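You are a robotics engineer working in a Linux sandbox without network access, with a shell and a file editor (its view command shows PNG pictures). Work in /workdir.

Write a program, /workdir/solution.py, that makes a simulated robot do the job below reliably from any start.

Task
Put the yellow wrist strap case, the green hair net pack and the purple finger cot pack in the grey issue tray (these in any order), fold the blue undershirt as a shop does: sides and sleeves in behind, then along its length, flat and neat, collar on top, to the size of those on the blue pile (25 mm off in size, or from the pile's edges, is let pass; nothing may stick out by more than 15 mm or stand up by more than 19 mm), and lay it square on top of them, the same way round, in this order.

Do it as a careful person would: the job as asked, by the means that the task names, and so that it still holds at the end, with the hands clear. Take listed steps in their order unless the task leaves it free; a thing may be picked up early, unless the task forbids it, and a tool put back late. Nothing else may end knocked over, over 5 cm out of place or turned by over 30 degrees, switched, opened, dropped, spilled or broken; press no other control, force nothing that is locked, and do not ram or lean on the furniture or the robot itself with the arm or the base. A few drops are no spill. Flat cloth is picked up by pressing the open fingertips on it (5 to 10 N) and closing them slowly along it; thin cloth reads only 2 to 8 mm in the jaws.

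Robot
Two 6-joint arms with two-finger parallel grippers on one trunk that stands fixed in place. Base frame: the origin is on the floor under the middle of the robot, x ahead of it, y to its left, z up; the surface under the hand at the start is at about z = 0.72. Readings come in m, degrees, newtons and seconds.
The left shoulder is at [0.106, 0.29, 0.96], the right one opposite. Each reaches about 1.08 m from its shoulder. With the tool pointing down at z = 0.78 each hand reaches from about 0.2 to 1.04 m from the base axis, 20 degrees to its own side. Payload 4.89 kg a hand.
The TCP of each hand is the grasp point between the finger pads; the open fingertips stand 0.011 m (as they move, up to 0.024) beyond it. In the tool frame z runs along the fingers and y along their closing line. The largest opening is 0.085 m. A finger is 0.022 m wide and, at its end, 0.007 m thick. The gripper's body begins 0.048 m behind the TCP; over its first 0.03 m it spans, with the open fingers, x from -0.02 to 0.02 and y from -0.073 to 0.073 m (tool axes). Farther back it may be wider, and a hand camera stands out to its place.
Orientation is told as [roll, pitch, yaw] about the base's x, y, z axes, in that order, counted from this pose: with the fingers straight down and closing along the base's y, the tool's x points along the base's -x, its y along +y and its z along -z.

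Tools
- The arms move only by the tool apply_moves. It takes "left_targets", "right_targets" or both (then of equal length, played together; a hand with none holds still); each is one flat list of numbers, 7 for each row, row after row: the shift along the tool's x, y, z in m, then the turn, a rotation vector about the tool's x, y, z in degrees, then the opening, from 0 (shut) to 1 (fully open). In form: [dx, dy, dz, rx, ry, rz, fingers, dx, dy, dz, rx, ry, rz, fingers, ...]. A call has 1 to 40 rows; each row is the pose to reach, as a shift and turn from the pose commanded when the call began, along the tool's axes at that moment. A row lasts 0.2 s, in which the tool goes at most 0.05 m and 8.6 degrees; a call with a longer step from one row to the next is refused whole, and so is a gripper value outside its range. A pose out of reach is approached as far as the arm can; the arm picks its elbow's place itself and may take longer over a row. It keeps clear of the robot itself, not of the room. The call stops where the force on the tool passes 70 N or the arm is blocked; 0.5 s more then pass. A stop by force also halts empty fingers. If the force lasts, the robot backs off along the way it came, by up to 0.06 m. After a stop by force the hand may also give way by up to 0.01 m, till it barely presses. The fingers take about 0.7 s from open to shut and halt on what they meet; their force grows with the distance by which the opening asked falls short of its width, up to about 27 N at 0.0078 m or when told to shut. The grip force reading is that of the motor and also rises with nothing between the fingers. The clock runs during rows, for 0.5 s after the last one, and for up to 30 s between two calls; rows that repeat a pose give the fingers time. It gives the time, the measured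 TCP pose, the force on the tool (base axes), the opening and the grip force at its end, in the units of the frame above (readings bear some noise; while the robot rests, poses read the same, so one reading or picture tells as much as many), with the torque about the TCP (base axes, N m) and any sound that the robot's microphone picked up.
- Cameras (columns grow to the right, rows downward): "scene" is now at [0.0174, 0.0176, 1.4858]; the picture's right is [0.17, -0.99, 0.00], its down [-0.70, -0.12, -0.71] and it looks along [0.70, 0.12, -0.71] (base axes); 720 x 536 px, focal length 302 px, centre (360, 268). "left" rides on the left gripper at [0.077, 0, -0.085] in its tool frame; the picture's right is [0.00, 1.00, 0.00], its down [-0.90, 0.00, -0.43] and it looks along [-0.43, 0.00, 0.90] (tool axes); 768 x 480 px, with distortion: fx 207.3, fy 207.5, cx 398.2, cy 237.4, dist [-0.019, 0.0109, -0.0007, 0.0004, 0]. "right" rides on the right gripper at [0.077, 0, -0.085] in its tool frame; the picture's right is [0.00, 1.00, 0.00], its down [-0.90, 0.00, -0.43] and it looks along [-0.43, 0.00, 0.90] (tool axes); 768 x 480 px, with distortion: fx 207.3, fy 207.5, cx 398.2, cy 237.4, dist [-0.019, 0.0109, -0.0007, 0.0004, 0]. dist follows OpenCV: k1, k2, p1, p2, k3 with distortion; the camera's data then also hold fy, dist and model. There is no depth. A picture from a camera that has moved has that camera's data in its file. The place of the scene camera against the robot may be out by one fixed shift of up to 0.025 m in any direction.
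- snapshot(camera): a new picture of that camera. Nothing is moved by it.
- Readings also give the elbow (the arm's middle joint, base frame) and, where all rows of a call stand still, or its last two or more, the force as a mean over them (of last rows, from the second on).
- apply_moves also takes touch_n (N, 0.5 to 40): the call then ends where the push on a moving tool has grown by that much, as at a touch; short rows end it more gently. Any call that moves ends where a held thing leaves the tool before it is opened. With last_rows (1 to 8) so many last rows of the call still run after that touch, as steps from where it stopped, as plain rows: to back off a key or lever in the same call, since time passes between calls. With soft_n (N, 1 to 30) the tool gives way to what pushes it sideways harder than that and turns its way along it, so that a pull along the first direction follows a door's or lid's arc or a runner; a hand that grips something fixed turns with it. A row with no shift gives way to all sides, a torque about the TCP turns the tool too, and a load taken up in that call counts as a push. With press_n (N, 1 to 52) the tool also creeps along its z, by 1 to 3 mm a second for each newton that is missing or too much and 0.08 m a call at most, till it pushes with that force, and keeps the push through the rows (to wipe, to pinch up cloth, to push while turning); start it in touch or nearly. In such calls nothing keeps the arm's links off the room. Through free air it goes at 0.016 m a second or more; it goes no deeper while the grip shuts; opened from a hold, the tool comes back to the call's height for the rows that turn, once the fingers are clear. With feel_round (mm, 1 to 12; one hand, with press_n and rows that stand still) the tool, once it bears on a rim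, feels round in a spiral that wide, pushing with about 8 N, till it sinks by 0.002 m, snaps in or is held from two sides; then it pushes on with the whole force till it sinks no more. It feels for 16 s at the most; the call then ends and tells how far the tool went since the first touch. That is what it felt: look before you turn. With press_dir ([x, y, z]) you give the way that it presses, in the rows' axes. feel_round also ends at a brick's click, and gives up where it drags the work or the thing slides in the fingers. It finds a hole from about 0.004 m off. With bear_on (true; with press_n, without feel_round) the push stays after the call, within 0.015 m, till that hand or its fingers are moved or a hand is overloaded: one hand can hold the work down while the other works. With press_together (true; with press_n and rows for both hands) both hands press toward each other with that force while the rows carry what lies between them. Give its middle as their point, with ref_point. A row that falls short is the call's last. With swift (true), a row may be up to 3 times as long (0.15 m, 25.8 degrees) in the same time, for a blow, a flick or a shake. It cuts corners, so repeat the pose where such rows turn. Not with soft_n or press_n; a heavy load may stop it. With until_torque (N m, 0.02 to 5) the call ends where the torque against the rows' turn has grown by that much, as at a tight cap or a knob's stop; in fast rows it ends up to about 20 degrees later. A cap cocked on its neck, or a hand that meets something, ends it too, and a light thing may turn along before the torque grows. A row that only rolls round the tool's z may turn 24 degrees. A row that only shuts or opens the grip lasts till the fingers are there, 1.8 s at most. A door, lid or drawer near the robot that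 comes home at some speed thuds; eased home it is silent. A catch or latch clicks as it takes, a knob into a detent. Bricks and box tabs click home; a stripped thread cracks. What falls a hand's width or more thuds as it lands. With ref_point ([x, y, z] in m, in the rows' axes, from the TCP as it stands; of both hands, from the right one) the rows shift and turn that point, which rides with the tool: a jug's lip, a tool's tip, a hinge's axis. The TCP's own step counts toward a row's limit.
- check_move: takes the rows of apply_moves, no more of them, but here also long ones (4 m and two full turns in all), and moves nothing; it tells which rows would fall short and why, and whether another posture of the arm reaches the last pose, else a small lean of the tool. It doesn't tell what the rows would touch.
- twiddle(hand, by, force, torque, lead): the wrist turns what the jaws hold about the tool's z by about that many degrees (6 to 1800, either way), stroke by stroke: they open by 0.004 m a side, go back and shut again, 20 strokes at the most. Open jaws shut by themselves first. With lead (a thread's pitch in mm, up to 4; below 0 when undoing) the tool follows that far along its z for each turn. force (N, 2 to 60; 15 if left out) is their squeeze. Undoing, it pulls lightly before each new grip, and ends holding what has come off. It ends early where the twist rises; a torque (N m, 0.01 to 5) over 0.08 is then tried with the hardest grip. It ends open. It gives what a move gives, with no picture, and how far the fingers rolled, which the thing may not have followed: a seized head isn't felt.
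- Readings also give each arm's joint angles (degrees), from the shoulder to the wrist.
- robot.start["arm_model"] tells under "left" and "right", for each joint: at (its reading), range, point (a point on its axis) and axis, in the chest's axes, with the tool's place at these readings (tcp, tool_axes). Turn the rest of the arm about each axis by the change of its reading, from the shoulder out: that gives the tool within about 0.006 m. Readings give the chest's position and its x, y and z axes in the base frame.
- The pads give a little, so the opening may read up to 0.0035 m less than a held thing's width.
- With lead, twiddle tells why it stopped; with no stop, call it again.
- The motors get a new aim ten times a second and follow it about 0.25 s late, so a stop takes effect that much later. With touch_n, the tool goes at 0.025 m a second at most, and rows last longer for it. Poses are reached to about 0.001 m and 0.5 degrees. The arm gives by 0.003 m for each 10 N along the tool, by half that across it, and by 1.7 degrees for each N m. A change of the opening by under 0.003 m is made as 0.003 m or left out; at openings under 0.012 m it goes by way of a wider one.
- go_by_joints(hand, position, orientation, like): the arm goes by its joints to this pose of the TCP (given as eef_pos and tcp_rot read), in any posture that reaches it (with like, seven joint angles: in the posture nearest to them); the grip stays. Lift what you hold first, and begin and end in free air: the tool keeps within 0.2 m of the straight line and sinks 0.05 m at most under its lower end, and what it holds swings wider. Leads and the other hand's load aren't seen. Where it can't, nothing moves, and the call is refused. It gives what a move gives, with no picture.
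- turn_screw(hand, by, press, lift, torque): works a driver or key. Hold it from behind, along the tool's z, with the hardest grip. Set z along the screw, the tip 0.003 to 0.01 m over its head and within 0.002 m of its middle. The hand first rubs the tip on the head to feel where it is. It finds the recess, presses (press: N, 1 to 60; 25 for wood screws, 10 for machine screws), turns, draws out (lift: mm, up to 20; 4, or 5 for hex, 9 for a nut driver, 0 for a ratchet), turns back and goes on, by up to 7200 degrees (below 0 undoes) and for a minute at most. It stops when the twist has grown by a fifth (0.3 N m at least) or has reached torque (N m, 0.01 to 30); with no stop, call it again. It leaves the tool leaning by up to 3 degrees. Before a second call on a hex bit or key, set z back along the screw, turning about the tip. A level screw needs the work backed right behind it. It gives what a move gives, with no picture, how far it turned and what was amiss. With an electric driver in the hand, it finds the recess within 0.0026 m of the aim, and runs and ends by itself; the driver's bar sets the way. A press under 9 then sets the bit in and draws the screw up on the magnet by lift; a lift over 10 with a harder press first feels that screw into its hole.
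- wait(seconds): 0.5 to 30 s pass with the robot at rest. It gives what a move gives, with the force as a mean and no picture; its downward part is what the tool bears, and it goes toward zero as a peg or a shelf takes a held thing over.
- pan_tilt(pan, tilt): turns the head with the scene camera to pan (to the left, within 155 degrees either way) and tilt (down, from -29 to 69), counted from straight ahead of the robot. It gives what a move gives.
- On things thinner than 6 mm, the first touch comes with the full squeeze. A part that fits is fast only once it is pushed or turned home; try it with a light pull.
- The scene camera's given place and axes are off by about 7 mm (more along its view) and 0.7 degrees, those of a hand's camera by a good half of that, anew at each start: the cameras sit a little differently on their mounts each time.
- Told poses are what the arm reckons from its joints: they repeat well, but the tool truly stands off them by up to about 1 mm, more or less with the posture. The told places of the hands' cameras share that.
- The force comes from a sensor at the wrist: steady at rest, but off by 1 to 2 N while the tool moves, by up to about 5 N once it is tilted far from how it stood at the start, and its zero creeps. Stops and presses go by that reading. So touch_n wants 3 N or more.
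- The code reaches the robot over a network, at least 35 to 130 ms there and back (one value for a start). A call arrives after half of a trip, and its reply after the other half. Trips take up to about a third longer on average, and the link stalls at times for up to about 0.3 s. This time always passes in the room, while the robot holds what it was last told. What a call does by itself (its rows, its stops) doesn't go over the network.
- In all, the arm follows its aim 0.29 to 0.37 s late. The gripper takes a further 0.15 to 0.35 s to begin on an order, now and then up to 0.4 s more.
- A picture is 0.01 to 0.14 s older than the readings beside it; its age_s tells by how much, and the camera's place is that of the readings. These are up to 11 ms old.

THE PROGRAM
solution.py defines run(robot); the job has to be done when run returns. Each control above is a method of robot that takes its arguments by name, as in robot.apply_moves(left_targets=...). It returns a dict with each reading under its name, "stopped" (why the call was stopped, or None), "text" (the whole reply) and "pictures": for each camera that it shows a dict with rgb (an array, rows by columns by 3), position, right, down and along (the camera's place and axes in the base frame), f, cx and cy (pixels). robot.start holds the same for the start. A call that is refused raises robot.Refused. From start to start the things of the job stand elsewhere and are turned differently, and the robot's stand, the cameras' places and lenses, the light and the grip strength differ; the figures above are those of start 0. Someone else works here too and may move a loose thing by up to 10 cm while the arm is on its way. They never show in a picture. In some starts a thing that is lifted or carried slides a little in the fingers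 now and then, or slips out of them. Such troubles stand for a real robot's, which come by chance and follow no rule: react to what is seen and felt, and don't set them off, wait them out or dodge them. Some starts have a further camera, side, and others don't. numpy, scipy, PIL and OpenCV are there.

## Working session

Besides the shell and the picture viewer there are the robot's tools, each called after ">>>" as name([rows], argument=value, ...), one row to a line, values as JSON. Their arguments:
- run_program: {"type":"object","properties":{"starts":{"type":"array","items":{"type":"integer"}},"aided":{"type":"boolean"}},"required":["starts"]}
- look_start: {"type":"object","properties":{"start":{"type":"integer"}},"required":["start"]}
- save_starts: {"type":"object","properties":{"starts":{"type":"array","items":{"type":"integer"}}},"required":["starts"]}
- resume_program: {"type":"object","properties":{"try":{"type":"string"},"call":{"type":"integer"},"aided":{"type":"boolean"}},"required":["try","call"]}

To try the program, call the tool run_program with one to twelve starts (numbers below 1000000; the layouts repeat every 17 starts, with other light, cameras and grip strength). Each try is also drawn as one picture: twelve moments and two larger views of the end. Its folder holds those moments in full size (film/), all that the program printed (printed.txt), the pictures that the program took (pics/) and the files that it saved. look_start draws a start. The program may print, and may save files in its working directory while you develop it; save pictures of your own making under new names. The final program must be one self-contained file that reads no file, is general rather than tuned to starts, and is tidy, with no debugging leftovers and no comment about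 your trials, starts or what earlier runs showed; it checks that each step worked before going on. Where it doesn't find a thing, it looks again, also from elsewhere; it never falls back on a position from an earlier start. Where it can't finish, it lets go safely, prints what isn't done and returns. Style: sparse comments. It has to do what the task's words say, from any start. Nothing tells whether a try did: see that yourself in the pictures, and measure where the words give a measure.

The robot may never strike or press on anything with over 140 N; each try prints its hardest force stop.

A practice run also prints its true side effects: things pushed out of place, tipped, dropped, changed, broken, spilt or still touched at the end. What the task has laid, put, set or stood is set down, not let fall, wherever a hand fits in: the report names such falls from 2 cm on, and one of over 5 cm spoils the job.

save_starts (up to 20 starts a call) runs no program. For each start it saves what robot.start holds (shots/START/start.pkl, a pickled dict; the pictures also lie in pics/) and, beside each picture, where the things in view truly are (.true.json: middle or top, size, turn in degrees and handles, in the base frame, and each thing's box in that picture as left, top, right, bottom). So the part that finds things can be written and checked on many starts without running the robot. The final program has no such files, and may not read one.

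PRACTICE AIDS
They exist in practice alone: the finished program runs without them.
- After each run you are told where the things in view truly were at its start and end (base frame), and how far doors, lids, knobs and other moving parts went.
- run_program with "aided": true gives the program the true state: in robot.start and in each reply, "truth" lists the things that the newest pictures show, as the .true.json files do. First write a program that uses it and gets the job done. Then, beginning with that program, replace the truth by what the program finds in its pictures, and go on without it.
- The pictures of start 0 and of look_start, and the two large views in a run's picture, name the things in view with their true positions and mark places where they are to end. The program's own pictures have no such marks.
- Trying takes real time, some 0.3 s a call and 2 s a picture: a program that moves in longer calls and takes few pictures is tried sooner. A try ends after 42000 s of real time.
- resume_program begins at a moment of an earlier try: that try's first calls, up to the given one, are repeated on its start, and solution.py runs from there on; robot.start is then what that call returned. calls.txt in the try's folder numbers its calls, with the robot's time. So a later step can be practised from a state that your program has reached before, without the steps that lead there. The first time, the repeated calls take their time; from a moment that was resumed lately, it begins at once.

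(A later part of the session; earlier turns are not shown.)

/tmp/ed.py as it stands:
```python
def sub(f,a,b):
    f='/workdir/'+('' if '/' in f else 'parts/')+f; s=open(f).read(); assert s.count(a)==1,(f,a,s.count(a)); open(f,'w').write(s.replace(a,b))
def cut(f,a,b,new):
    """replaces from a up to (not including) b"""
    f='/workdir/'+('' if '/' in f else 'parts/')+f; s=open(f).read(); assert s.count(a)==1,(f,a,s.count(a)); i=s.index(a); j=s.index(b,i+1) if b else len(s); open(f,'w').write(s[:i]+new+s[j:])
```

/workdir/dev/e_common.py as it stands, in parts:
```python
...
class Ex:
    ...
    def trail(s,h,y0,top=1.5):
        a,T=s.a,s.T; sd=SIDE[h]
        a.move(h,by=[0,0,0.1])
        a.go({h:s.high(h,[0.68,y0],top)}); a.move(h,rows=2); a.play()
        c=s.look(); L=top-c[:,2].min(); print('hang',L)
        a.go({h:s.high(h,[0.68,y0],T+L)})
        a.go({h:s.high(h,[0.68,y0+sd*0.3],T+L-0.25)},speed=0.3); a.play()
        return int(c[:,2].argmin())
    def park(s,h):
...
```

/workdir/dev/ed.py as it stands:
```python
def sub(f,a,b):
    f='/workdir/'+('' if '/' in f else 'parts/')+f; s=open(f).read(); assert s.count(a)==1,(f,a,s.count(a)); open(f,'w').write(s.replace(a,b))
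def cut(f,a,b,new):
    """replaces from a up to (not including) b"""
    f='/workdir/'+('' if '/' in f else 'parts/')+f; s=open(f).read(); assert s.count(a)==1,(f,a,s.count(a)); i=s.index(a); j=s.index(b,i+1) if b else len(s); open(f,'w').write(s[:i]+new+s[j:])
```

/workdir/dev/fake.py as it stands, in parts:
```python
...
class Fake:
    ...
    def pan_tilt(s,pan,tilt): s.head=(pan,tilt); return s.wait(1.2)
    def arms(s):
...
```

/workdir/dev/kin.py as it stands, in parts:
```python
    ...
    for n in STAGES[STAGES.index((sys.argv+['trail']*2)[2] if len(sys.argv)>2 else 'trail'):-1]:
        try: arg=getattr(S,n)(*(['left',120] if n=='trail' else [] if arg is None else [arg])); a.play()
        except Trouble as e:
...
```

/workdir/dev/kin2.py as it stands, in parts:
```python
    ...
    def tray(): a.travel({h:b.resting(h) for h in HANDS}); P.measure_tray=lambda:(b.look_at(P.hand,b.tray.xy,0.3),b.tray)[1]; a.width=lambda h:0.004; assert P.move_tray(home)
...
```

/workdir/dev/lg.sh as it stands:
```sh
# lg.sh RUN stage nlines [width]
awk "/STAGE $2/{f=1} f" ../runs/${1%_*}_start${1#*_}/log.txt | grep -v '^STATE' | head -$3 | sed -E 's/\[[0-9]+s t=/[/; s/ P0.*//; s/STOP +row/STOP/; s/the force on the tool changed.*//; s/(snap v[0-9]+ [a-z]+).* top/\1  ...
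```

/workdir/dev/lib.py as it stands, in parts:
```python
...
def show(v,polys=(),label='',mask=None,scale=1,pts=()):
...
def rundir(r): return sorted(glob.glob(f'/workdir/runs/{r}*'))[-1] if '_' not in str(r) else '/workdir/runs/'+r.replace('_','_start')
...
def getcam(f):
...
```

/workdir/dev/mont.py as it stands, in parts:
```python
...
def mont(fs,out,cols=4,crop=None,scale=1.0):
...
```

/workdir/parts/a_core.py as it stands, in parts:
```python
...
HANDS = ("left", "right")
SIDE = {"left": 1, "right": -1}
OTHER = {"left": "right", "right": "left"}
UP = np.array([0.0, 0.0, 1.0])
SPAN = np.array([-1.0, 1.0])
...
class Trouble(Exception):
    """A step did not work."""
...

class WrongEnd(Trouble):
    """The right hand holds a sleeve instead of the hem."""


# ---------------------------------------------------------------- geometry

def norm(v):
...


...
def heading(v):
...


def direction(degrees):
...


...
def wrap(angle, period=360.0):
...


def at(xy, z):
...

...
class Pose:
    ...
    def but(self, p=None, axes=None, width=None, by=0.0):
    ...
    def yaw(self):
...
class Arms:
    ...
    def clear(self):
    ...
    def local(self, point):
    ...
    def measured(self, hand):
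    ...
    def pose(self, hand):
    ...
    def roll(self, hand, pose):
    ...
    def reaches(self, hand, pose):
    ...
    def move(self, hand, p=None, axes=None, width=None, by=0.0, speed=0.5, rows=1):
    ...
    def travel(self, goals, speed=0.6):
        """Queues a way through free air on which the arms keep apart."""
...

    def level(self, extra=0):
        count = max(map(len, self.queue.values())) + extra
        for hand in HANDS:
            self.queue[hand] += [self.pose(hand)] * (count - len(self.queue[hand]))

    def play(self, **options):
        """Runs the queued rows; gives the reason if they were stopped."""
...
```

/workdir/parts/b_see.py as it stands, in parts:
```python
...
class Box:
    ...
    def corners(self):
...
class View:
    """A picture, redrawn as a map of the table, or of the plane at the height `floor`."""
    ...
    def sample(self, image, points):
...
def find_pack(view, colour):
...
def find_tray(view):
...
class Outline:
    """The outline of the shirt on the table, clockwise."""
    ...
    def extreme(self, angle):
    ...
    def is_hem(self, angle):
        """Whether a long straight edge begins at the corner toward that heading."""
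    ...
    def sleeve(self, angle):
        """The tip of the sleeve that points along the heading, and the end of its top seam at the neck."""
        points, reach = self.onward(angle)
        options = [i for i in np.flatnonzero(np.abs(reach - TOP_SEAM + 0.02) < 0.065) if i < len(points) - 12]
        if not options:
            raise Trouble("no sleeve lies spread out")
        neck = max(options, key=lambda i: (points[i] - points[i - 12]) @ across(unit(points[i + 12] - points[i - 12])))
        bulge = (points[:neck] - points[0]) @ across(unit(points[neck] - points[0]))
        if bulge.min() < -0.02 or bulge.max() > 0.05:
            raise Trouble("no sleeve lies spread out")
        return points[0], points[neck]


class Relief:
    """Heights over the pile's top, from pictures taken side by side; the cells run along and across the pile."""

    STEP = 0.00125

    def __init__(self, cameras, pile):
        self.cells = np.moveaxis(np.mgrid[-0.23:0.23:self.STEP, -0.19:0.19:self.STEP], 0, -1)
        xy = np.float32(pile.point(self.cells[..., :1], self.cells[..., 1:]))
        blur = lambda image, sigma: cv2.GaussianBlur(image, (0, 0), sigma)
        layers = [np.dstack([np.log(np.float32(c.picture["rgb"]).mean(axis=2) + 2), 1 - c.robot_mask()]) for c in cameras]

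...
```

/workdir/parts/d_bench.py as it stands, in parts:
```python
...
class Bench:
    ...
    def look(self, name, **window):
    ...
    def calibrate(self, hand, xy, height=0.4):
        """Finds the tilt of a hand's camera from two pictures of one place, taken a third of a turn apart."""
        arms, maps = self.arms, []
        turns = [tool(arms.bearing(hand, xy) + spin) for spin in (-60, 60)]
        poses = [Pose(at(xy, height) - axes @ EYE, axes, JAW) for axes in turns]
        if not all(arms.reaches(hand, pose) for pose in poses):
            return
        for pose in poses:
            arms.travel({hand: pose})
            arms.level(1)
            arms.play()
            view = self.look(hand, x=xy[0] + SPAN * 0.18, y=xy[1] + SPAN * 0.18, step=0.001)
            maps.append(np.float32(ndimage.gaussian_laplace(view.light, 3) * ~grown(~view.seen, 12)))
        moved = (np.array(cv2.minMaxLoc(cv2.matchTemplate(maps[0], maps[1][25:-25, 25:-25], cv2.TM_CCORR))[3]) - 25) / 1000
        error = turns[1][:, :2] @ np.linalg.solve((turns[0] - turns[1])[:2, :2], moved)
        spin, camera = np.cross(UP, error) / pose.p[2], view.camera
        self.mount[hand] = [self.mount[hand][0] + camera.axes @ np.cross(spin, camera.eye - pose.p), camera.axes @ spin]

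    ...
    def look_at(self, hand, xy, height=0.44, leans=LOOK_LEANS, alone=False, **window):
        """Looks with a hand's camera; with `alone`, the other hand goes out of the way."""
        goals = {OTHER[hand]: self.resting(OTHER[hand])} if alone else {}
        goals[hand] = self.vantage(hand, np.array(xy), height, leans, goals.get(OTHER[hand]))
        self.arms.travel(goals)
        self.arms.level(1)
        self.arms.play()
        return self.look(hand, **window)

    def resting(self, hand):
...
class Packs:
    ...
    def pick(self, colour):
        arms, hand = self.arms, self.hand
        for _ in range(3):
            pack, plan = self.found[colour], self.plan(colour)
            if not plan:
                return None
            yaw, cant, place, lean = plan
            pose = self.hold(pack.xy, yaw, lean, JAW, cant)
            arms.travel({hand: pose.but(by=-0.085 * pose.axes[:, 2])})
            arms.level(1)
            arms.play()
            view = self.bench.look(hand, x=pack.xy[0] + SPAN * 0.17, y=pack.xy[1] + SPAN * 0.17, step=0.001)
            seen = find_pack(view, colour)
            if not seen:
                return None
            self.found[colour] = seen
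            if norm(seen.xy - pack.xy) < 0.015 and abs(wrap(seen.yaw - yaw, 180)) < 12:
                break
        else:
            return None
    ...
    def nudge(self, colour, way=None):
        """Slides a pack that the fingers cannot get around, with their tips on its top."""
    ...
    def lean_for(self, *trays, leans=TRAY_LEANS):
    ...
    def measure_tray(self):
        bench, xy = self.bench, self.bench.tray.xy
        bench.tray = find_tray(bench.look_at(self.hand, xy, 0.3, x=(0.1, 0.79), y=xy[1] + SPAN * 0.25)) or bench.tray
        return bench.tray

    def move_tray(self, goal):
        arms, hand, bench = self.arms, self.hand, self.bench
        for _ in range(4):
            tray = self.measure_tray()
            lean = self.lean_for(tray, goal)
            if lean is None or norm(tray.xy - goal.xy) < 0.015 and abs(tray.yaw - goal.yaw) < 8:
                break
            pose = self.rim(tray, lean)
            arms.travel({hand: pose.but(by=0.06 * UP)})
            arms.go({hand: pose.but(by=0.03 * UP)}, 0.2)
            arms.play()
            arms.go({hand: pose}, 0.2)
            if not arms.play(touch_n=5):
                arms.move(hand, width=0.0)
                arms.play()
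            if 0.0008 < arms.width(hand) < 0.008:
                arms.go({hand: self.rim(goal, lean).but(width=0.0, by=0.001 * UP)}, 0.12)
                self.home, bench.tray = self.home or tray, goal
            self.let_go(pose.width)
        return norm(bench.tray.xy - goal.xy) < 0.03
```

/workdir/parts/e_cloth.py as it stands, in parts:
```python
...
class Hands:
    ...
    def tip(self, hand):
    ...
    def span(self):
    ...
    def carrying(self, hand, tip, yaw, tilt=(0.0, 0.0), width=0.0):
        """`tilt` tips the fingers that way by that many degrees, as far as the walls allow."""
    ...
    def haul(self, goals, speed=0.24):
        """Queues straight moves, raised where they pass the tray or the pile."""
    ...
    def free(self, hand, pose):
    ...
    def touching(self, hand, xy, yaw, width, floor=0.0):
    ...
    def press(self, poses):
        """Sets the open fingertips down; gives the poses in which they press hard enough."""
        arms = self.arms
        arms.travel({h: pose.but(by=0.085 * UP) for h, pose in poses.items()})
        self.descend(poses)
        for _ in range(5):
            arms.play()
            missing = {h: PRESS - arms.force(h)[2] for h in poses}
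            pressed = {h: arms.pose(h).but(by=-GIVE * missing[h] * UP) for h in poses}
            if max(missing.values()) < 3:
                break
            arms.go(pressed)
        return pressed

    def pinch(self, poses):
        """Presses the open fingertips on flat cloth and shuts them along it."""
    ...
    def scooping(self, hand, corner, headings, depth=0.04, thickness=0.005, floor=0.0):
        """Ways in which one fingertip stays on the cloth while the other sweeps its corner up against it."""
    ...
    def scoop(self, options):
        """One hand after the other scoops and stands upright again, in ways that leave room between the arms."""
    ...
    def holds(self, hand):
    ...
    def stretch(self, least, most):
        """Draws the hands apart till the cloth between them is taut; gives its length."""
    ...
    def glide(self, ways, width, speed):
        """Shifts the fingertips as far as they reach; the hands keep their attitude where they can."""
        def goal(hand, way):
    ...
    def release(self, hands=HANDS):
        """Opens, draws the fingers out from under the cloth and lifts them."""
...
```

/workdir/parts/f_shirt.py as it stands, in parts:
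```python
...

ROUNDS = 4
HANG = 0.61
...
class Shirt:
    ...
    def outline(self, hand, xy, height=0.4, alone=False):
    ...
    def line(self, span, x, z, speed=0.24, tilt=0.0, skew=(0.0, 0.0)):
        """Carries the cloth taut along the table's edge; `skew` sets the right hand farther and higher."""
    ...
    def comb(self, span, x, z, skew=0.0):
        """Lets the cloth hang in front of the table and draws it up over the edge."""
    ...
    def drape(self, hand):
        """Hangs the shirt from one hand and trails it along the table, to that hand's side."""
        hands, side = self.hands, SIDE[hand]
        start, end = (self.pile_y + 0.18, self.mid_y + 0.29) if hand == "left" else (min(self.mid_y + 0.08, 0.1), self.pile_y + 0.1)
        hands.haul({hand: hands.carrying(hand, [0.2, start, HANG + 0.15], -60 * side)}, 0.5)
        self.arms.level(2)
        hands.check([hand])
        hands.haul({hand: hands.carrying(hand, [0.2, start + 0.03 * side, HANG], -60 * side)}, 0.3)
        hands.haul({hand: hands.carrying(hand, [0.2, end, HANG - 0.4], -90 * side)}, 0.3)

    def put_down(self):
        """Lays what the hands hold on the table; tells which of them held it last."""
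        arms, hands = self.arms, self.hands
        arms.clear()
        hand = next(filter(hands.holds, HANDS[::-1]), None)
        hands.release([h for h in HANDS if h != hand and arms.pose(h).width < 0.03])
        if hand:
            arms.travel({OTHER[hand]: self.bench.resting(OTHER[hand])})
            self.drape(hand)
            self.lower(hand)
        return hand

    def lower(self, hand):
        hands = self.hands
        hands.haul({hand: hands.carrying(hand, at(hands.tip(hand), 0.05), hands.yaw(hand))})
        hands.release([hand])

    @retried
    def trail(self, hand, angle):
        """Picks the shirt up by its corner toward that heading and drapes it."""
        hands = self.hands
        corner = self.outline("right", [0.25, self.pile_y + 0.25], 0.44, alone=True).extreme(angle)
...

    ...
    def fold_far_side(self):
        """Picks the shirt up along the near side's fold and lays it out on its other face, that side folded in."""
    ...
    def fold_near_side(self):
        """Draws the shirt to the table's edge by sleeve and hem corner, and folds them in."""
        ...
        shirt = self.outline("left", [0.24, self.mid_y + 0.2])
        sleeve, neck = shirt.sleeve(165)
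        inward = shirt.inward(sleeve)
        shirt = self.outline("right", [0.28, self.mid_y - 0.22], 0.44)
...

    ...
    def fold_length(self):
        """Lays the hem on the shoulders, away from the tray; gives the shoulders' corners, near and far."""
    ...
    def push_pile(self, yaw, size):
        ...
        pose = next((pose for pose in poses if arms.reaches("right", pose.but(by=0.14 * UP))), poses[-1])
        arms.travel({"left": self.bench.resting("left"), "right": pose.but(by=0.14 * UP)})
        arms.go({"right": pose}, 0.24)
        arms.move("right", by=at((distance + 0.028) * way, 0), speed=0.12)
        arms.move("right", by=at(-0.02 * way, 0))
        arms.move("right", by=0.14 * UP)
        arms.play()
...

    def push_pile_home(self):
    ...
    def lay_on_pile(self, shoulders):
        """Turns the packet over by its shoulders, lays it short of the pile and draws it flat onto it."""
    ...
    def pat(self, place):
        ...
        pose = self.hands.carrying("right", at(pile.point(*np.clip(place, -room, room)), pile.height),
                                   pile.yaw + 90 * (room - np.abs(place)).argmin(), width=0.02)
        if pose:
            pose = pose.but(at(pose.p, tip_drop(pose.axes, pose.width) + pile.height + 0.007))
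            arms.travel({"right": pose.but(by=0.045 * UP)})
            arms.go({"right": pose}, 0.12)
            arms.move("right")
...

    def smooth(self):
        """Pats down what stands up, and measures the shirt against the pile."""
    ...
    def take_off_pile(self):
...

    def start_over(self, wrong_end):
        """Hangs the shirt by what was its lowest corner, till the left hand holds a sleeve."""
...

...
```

View /workdir/v/b.png

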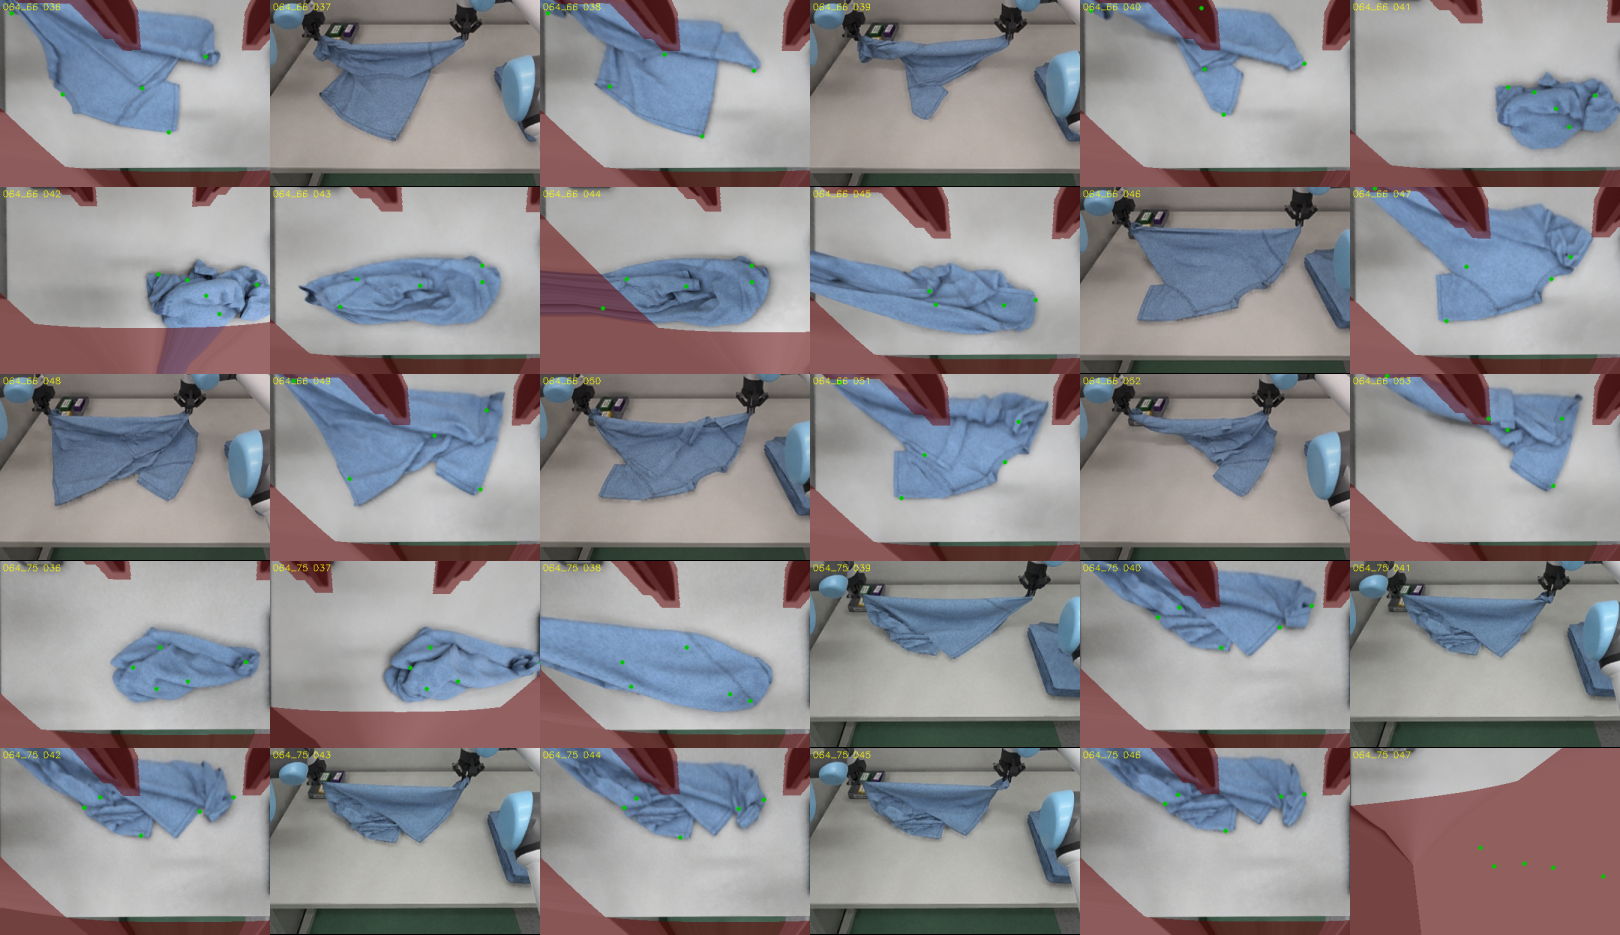

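```bash
cd /workdir/dev && cat > nk.py <<'EOF'
"""nk.py runs: necklines, front and back"""
from lib import *
import re
ims=[]
for r in sys.argv[1].split(','):
    txt=open(rundir(r)+'/log.txt').read()
    for st,a in (('fold_far_side',170),('fold_near_side',165)):
        k=re.findall(r'snap v(\d+)',txt.split('STAGE '+st)[1])[0]; c=getcam((r,int(k))); o=Outline(View(c),c.b.pile); tip,neck=o.sleeve(a)
        v=View(c,x=neck[0]+np.array([-0.04,0.2]),y=neck[1]+np.array([-0.24,0.02]),step=0.001,floor=0.004); v.rgb=(v.rgb-0.25)*1.8
        ims.append(show(v,[],c.tag+' %.0f'%heading(tip-neck),pts=[neck]))
mont(ims,'/workdir/v/b.png',6,scale=1)
EOF
python nk.py 064_57,064_60,064_61,064_62,064_63,064_67,064_68,064_69,064_70
```

```text
(no output)
```

View /workdir/v/b.png

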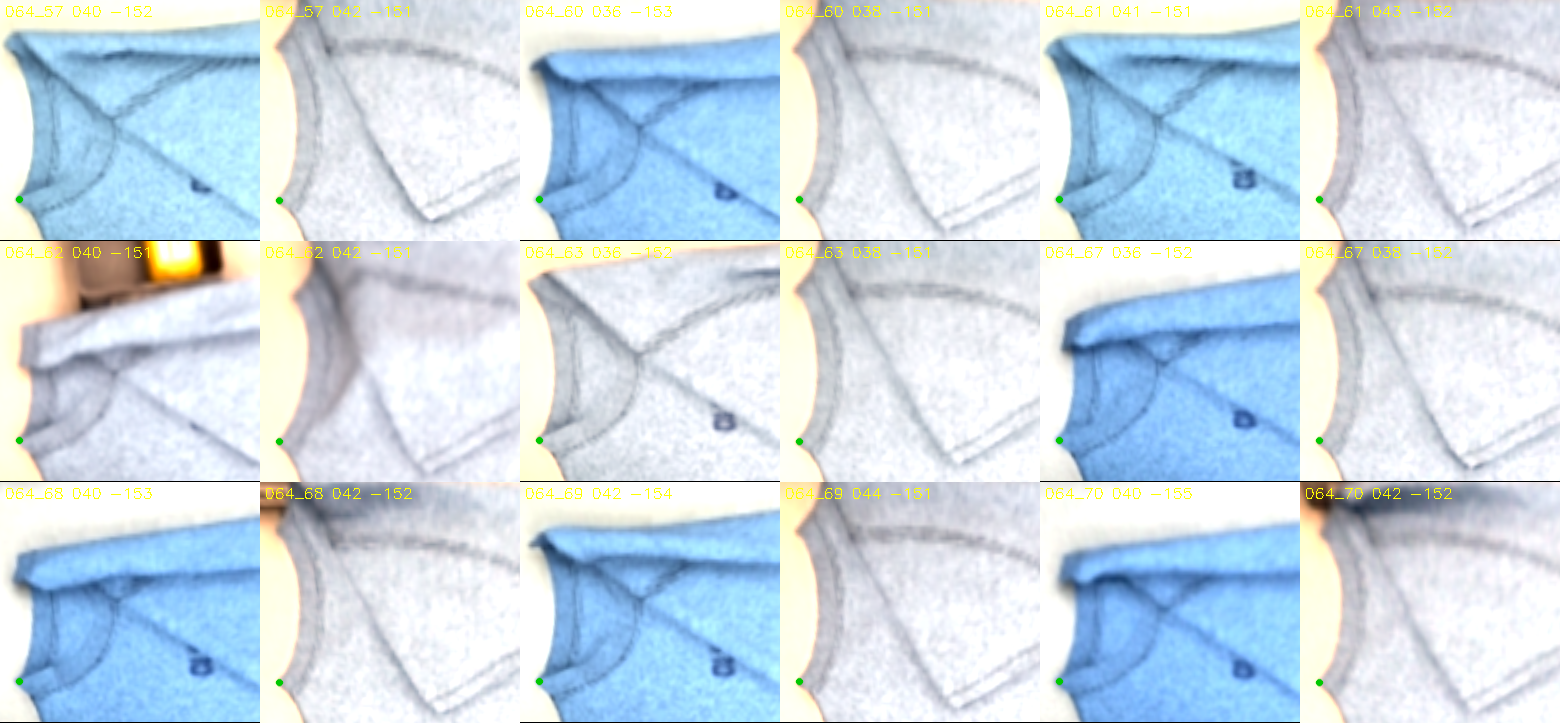

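```bash
cd /workdir/dev && python - <<'EOF'
from ed import *
sub('b_see.py','''        return points[0], points[neck]
''','''        return points[0], points[neck]

    def neckline(self, neck):
        """How clearly the deep arc of the collar's front runs from the near end of the neck."""
        view = self.view
        arc = neck + [0.07, 0.0] + np.array([direction(angle) * [0.088, 0.098] for angle in range(212, 250, 2)])
        shifts = np.mgrid[-0.008:0.009:0.002, -0.008:0.009:0.002].reshape(2, -1, 1).transpose(1, 2, 0)
        return view.sample(ndimage.gaussian_laplace(np.log(view.light), 1.5), arc + shifts).mean(axis=1).max()
''')
EOF
cat > a_.py <<'EOF'
from lib import *
import re
for d in sorted(glob.glob('/workdir/runs/06[234]_*')):
    r=d.split('/')[-1].replace('start',''); txt=open(d+'/log.txt').read(); out=[]
    for st,a in (('fold_far_side',170),('fold_near_side',165)):
        try:
            k=re.findall(r'snap v(\d+)',txt.split('STAGE '+st)[1])[0]; c=getcam((r,int(k))); o=Outline(View(c),c.b.pile); tip,neck=o.sleeve(a); out.append(round(1e3*float(o.neckline(neck)),1))
        except Exception as e: pass
    if out: print(r,out,end='; ')
EOF
python a_.py; echo; grep -E "snap|^#4[0-3]" ../runs/064_start62/log.txt | sed -n 28,36p | cut -c1-130; cat > a_.py <<'EOF'
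from lib import *
ims=[]
for k in (30,31,33):
    c=getcam(('064_62',k)); v=View(c,x=(0.1,0.79),y=c.b.tray.xy[1]+SPAN*0.25); t=find_tray(v); print(t and (t.xy.round(3),round(t.yaw,1),round(t.length,3),round(t.width,3)),c.b.tray.xy.round(3),c.b.tray.yaw,[(c.b.arms.local(q.get('centre',q.get('top'))).round(3),q.get('yaw'),q.get('size')) for n,q in c.T.items() if 'tray' in n or 'yellow' in n])
    v=View(c,*(t.xy[:,None]+0.17*SPAN),step=0.001,floor=0.035); ims.append(show(v,[t.corners()],c.tag,pts=[[0.44,0.264]]))
mont(ims,'/workdir/v/b.png',3,scale=1.3)
EOF
python a_.py
```

```text
062_40 [10.9]; 062_42 [22.0, 2.8]; 062_43 [18.4, 2.8]; 062_44 [19.7, 1.7]; 062_49 [20.0, 2.1]; 062_50 [15.7, 3.2]; 062_52 [19.7]; 062_56 [18.0, 2.3]; 063_40 [19.7, 2.1]; 063_46 [19.4, 2.0]; 063_51 [20.2, 2.8]; 063_52 [18.0, 2.4]; 063_53 [20.3, 2.6]; 063_58 [2.4, -0.1]; 063_59 [16.4, 2.3]; 064_57 [20.5, 2.8]; 064_60 [18.3, 1.9]; 064_61 [20.4, 2.6]; 064_62 [17.8, 2.4]; 064_63 [20.3, 2.1]; 064_67 [18.7, 2.5]; 064_68 [20.7, 2.2]; 064_69 [21.7, 2.4]; 064_70 [16.7, 1.9]; 064_71 [22.1, 2.2]; 
  snap v028 left [[0.183, 0.094, 0.002], [0.242, 0.036, 0.002], [0.233, -0.057, 0.001], [0.259, 0.142, 0.001], [0.378, -0.066, 0.0
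  snap v029 left [[0.183, 0.094, 0.002], [0.242, 0.036, 0.002], [0.233, -0.057, 0.001], [0.259, 0.142, 0.001], [0.378, -0.066, 0.0
  snap v030 left [[0.183, 0.094, 0.002], [0.242, 0.036, 0.002], [0.233, -0.057, 0.001], [0.259, 0.142, 0.001], [0.378, -0.066, 0.0
#40 [100s t=87.5] 3 |l [0.44,0.262,0.068] F[0.5,0.7,-0.9] w0.028 |r [0.211,-0.112,0.369] F[-0.4,0.8,0.1] w0.0853 
#41 [101s t=89.1] 1 touch_n=5 |l [0.441,0.262,0.055] F[0.5,0.8,0.3] w0.028 STOP  row 1 (left hand): the force on the tool changed 
#42 [102s t=90.7] 4 |l [0.44,0.262,0.116] F[0.8,0.7,-0.8] w0.028 
#43 [103s t=92.0] 3 |l [0.478,0.338,0.23] F[0.3,0.3,-0.4] w0.0853 |r [0.211,-0.112,0.369] F[-0.3,0.4,0.4] w0.0853 
  snap v031 left [[0.183, 0.094, 0.002], [0.242, 0.036, 0.002], [0.233, -0.057, 0.001], [0.259, 0.142, 0.001], [0.378, -0.066, 0.0
  snap v032 left [[0.183, 0.094, 0.002], [0.242, 0.036, 0.002], [0.233, -0.057, 0.001], [0.259, 0.142, 0.001], [0.378, -0.066, 0.0
(array([0.497, 0.337]), np.float64(8.5), np.float64(0.202), np.float64(0.132)) [0.493 0.339] 8.310399055480957 [(array([0.454, 0.335, 0.017]), 9.0, [0.08, 0.048, 0.026]), (array([0.498, 0.337, 0.004]), -81.0, [0.134, 0.204]), (array([0.498, 0.337, 0.017]), -81.0, [0.14, 0.21, 0.035])]
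(array([0.496, 0.337]), np.float64(8.2), np.float64(0.2), np.float64(0.131)) [0.497 0.337] 8.528755187988281 [(array([0.451, 0.305, 0.017]), 10.0, [0.08, 0.048, 0.026]), (array([0.498, 0.337, 0.004]), -81.0, [0.134, 0.204]), (array([0.498, 0.337, 0.017]), -81.0, [0.14, 0.21, 0.035])]
(array([0.496, 0.337]), np.float64(8.2), np.float64(0.2), np.float64(0.132)) [0.496 0.337] 8.057527542114258 [(array([0.451, 0.305, 0.017]), 10.0, [0.08, 0.048, 0.026]), (array([0.498, 0.337, 0.004]), -81.0, [0.134, 0.204]), (array([0.498, 0.337, 0.017]), -81.0, [0.14, 0.21, 0.035])]
```

View /workdir/v/b.png

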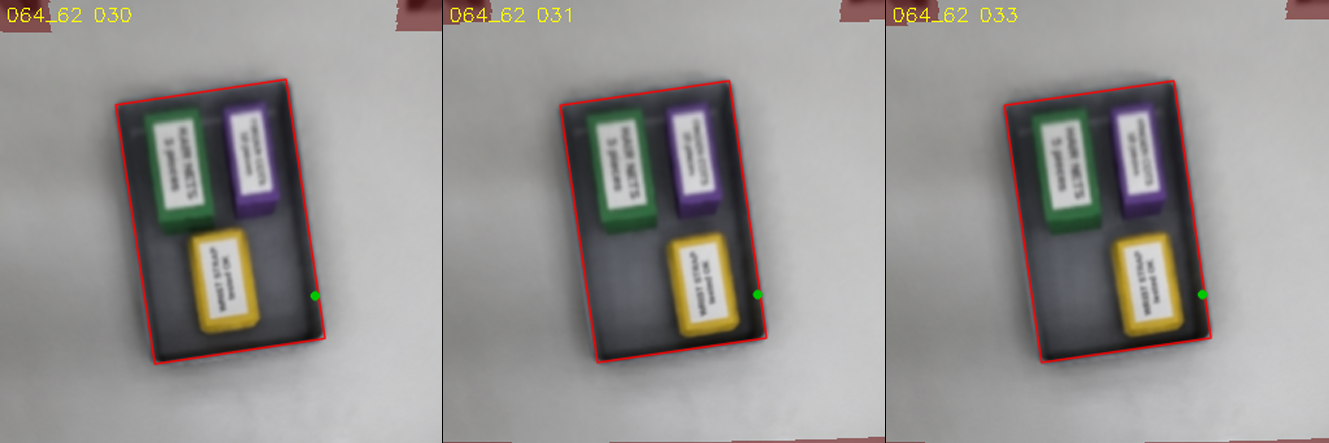

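```bash
cd /workdir/dev && sh lg.sh 064_63 smooth 30 | sed -E 's/\|l [^|]*//'; cat > a_.py <<'EOF'
from lib import *
for k in range(46,55):
    c=getcam(('064_63',k)); print(k,c.eye.round(3),c.axes[2].round(3),c.axes[0].round(2),c.picture.get('age_s'),round(c.b.arms.roll('right',c.b.arms.measured('right'))))
EOF
python a_.py
```

```text
STAGE smooth t 286.9 None
#105 [289.0] 7 |r [0.244,-0.386,0.29] F[0.5,-0.3,-0.2] w0.0851 
  snap v046 right top 0.824
#106 [290.4] 2 |r [0.209,-0.464,0.291] F[0.3,0.1,-0.2] w0.0851 
  snap v047 right top 0.824
#107 [291.7] 2 |r [0.132,-0.429,0.291] F[0.1,-0.5,-0.2] w0.0851 
  snap v048 right top 0.824
SURVEY 48
#108 [295.2] 40 |r [0.168,-0.638,0.101] F[0.1,0.0,0.8] w0.0195 STOP 9 (right hand): the held thing left the tool; the comma
  snap v049 right top 0.821
#109 [296.8] 4 |r [0.211,-0.465,0.295] F[0.2,0.1,-0.1] w0.0851 
  snap v050 right top 0.821
#110 [298.0] 2 |r [0.135,-0.43,0.295] F[0.4,-0.6,-0.5] w0.0851 
  snap v051 right top 0.821
TROUBLE Trouble the shirt is not to be seen on the pile smooth:1626 _spysurvey:1797 survey:1602 __init__:677
SURVEY 51
#111 [302.4] 13 |r [0.195,-0.421,0.158] F[-0.2,-0.1,-0.1] w0.0851 
#112 [306.1] 15 |r [0.094,-0.637,0.157] F[1.2,-1.0,-0.1] w0.0851 
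#113 [307.7] 4 |r [0.253,-0.566,0.429] F[0.4,-0.3,0.1] w0.0851 
  snap v052 right top 0.821
#114 [309.4] 4 |r [0.253,-0.566,0.429] F[0.8,0.0,0.7] w0.0851 
  snap v053 left top 0.821
#115 [311.2] 4 |r [0.252,-0.566,0.43] F[0.6,-0.2,0.2] w0.0851 
#116 [313.1] 1 touch_n=5 
#117 [314.6] 1 
#118 [319.4] 17 
#119 [320.7] 3 |r [0.253,-0.566,0.43] F[0.4,-0.4,0.4] w0.0851 
  snap v054 left top 0.821
#120 [322.8] 4 |r [0.08,-0.571,0.33] F[1.0,-0.4,0.6] w0.0851 
#121 [324.0] 2 |r [0.081,-0.571,0.329] F[1.1,-0.4,0.4] w0.0851 
46 [ 0.264 -0.453  0.379] [-0.116  0.314 -0.942] [-0.94 -0.35 -0.  ] 0.048 -117
47 [ 0.228 -0.53   0.379] [-0.114  0.315 -0.942] [-0.94 -0.35 -0.  ] 0.034 -124
48 [ 0.151 -0.495  0.38 ] [-0.113  0.315 -0.942] [-0.94 -0.35 -0.  ] 0.037 -123
49 [ 0.191 -0.713  0.181] [-0.15   0.409 -0.9  ] [-0.94 -0.35 -0.  ] 0.047 -142
50 [ 0.231 -0.532  0.383] [-0.116  0.317 -0.941] [-0.94 -0.35 -0.  ] 0.029 -124
51 [ 0.154 -0.497  0.383] [-0.114  0.316 -0.942] [-0.94 -0.35 -0.  ] 0.046 -123
52 [ 0.162 -0.561  0.495] [ 0.583  0.002 -0.813] [0. 1. 0.] 0.034 -24
53 [0.302 0.379 0.3  ] [ 0.9    0.111 -0.422] [-0.12  0.99  0.  ] 0.04 -24
54 [0.259 0.334 0.301] [ 0.579  0.003 -0.816] [0.   1.   0.01] 0.034 -24
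```

```bash
cd /workdir/dev && python - <<'EOF'
from ed import *
sub('a_core.py','''    def level(self, extra=0):''','''    def settle(self, goals):
        """Runs what is queued and comes to rest in these poses."""
        for _ in range(2):
            self.travel(goals)
            self.level(1)
            if not self.play():
                return
        raise Trouble("a move was stopped")

    def level(self, extra=0):''')
sub('d_bench.py','''            arms.travel({hand: pose})
            arms.level(1)
            arms.play()
''','''            arms.settle({hand: pose})
''')
sub('d_bench.py','''        self.arms.travel(goals)
        self.arms.level(1)
        self.arms.play()
''','''        self.arms.settle(goals)
''')
sub('d_bench.py','''            arms.travel({hand: pose.but(by=-0.085 * pose.axes[:, 2])})
            arms.level(1)
            arms.play()
''','''            arms.settle({hand: pose.but(by=-0.085 * pose.axes[:, 2])})
''')
sub('f_shirt.py','''            arms.travel({"left": self.bench.resting("left"),
                         "right": next((pose for pose in poses if arms.reaches("right", pose)), poses[0])})
            arms.level(1)
            arms.play()
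''','''            arms.settle({"left": self.bench.resting("left"),
                         "right": next((pose for pose in poses if arms.reaches("right", pose)), poses[0])})
''')
sub('f_shirt.py','argmin(), width=0.02)','argmin())')
sub('f_shirt.py','''            arms.travel({"right": pose.but(by=0.045 * UP)})
''','''            if arms.pose("right").width:
                arms.move("right", width=0.0)
            arms.travel({"right": pose.but(by=0.045 * UP)})
''')
# tray rim
sub('d_bench.py','''        bench.tray = find_tray(bench.look_at(self.hand, xy, 0.3, x=(0.1, 0.79), y=xy[1] + SPAN * 0.25)) or bench.tray
        return bench.tray
''','''        view = bench.look_at(self.hand, xy, 0.3, x=(0.1, 0.79), y=xy[1] + SPAN * 0.25)
        bench.tray = find_tray(view) or bench.tray
        return view
''')
sub('d_bench.py','''        for _ in range(4):
            tray = self.measure_tray()
            lean = self.lean_for(tray, goal)
            if lean is None or norm(tray.xy - goal.xy) < 0.015 and abs(tray.yaw - goal.yaw) < 8:
                break
''','''        for _ in range(5):
            case, tray = find_pack(self.measure_tray(), "yellow"), bench.tray
            lean = self.lean_for(tray, goal)
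            if lean is None or norm(tray.xy - goal.xy) < 0.015 and abs(tray.yaw - goal.yaw) < 8:
                break
            if case and (tray.xy - case.xy) @ direction(tray.yaw + 90) > 0.014:
                self.found = {"yellow": case}
                self.nudge("yellow")
''')
# shirt flow
sub('a_core.py','''class WrongEnd(Trouble):
    """The right hand holds a sleeve instead of the hem."""


''','')
sub('f_shirt.py','ROUNDS = 4','ROUNDS = 9')
sub('f_shirt.py','''        start, end = (self.pile_y + 0.18, self.mid_y + 0.29) if hand == "left" else (min(self.mid_y + 0.08, 0.1), self.pile_y + 0.1)
''','''        start, end = {"left": (self.pile_y + 0.18, self.mid_y + 0.29),
                      "right": (min(self.mid_y + 0.08, 0.1), self.pile_y + 0.15)}[hand]
''')
cut('f_shirt.py','''    def put_down(self):''','''    @retried
    def trail(''','''    def put_down(self):
        """Lays what the hands hold on the table; gives the heading toward a corner that then lies free."""
        arms, hands = self.arms, self.hands
        arms.clear()
        held = [h for h in HANDS if hands.holds(h)]
        hands.release([h for h in HANDS if h not in held and arms.pose(h).width < 0.03])
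        if all(x > 0.33 and y > self.pile_y and z < 0.2 for x, y, z in map(hands.tip, held)):
            self.lower(held)
            return 180
        hands.release(held[:-1])
        arms.travel({OTHER[held[-1]]: self.bench.resting(OTHER[held[-1]])})
        self.drape(held[-1])
        self.lower(held[-1:])
        return 90 * SIDE[held[-1]]

    def lower(self, held):
        self.hands.glide({h: (0.05 - self.hands.tip(h)[2]) * UP for h in held}, 0.0, 0.24)
        self.hands.release(held)

''')
cut('f_shirt.py','''    def trail(self, hand, angle):''','''    @retried
    def take_neck(''','''    def trail(self, angle):
        """The left hand picks the shirt up by its corner toward that heading and drapes it."""
        hands = self.hands
        corner = self.outline("right", [0.25, self.pile_y + 0.25], 0.44, alone=True).extreme(angle)
        shirt = self.outline("left", np.maximum(corner + [0.03, 0.0], [0.12, -1]), 0.33, alone=True)
        corner = shirt.extreme(angle)
        inward = shirt.inward(corner, 0.07)
        xy = np.maximum(corner + 0.03 * direction(inward), [0.025, -1])
        hands.pinch({"left": hands.touching("left", xy, wrap(inward, 180), 0.035, 0.003)})
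        self.arms.move("left", by=0.085 * UP)
        self.drape("left")

    @retried
    def take_corner(self, angle, least):
        """The right hand takes the corner toward that heading, and both spread the shirt between them."""
        hands = self.hands
        corner = self.outline("right", [0.2, self.pile_y + 0.26], 0.36).extreme(angle)
        hands.scoop({"right": hands.scooping("right", corner, 97 + angle / 3 + np.array([0, -20, 20]))})
        self.arms.move("right", by=0.05 * UP)
        self.line(np.clip(hands.span(), 0.36, 0.54), 0.12, 0.52, 0.45)
        self.comb(hands.stretch(least, 0.76) - 0.015, 0.44, 0.16)

    def take_diagonal(self):
        """The right hand goes by way of the other sleeve to the hem corner opposite the left hand's sleeve."""
        hands = self.hands
        self.take_corner(-75, 0.56)
        shirt = Outline(self.bench.look("scene"), self.bench.pile)
        if shirt.is_hem(210):
            hands.haul({"right": hands.carrying("right", [0.36, self.pile_y + 0.22, 0.06], hands.yaw("right"))})
            hands.release(["right"])
            self.take_corner(-140, 0.62)
        elif shirt.extreme(180)[1] > hands.tip("left")[1] - hands.span() / 2:
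            raise Trouble("the left hand does not hold a sleeve")
        hands.haul({"left": hands.carrying("left", at(hands.tip("left")[:2] - [0.02, 0.1], 0.07), -90)})
        hands.release(["left"])

''')
sub('f_shirt.py','''        sleeve, neck = shirt.sleeve(165)
        inward''','''        if shirt.shows_front():
            self.fold_far_side()
            shirt = self.outline("left", [0.24, self.mid_y + 0.2])
        sleeve, neck = shirt.sleeve(165)
        inward''')
cut('b_see.py','''    def neckline(self, neck):''','''

class Relief''','''    def shows_front(self):
        """Whether the deep arc of the collar's front begins where the near sleeve's top seam ends."""
        arc = self.sleeve(165)[1] + [0.07, 0.0] + [direction(angle) * [0.088, 0.098] for angle in range(212, 250, 2)]
        shifts = np.mgrid[-4:5, -4:5].reshape(2, -1).T * 0.002
        lines = ndimage.gaussian_laplace(np.log(self.view.light), 1.5)
        return self.view.sample(lines, arc + shifts[:, None]).mean(axis=1).max() > 0.008
''')
cut('f_shirt.py','''    def start_over(self, wrong_end):''',None,'''    def start_over(self):
        if self.on_pile:
            self.take_off_pile()
        angle = self.put_down()
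        self.push_pile_home()
        return angle

    def fold_and_lay(self):
        self.bench.robot.pan_tilt(pan=0, tilt=35)
        failure = None
        for _ in range(ROUNDS):
            if failure:
                print(f"Starting the shirt over: {failure}.")
            try:
                self.trail(self.start_over() if failure else 120)
                self.take_diagonal()
                self.take_neck()
                self.fold_far_side()
                self.fold_near_side()
                self.lay_on_pile(self.fold_length())
                return self.smooth()
            except Trouble as trouble:
                failure = trouble
        raise failure
''')
sub('dev/kin.py',"['left',120]","[120]")
EOF
python kin.py '[0,3,16]' | cut -c1-300; sed -n '/def take_off_pile/,/def start_over/p' ../parts/f_shirt.py; python pk.py 064_57,064_60,064_61,064_62,064_63,064_67,064_68,064_69,064_70,064_71
```

```text
0 mid 0.08 t 142.5 cpu 4
3 mid -0.02 t 140.9 cpu 3
16 mid 0.23 t 141.5 cpu 2
    def take_off_pile(self):
        self.push_pile_home()
        pile = self.bench.pile
        xy = pile.point(0.1, 0.08 if self.face_up else -0.08)
        self.hands.pinch({"right": self.hands.touching("right", xy, pile.yaw, 0.04, pile.height + 0.008)})
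        self.arms.move("right", by=0.1 * UP, speed=0.2)
        self.hands.haul({"right": self.hands.carrying("right", at(pile.xy, 0.45), pile.yaw)})
        self.hands.check(["right"])
        self.on_pile = False

    def start_over(self):
```

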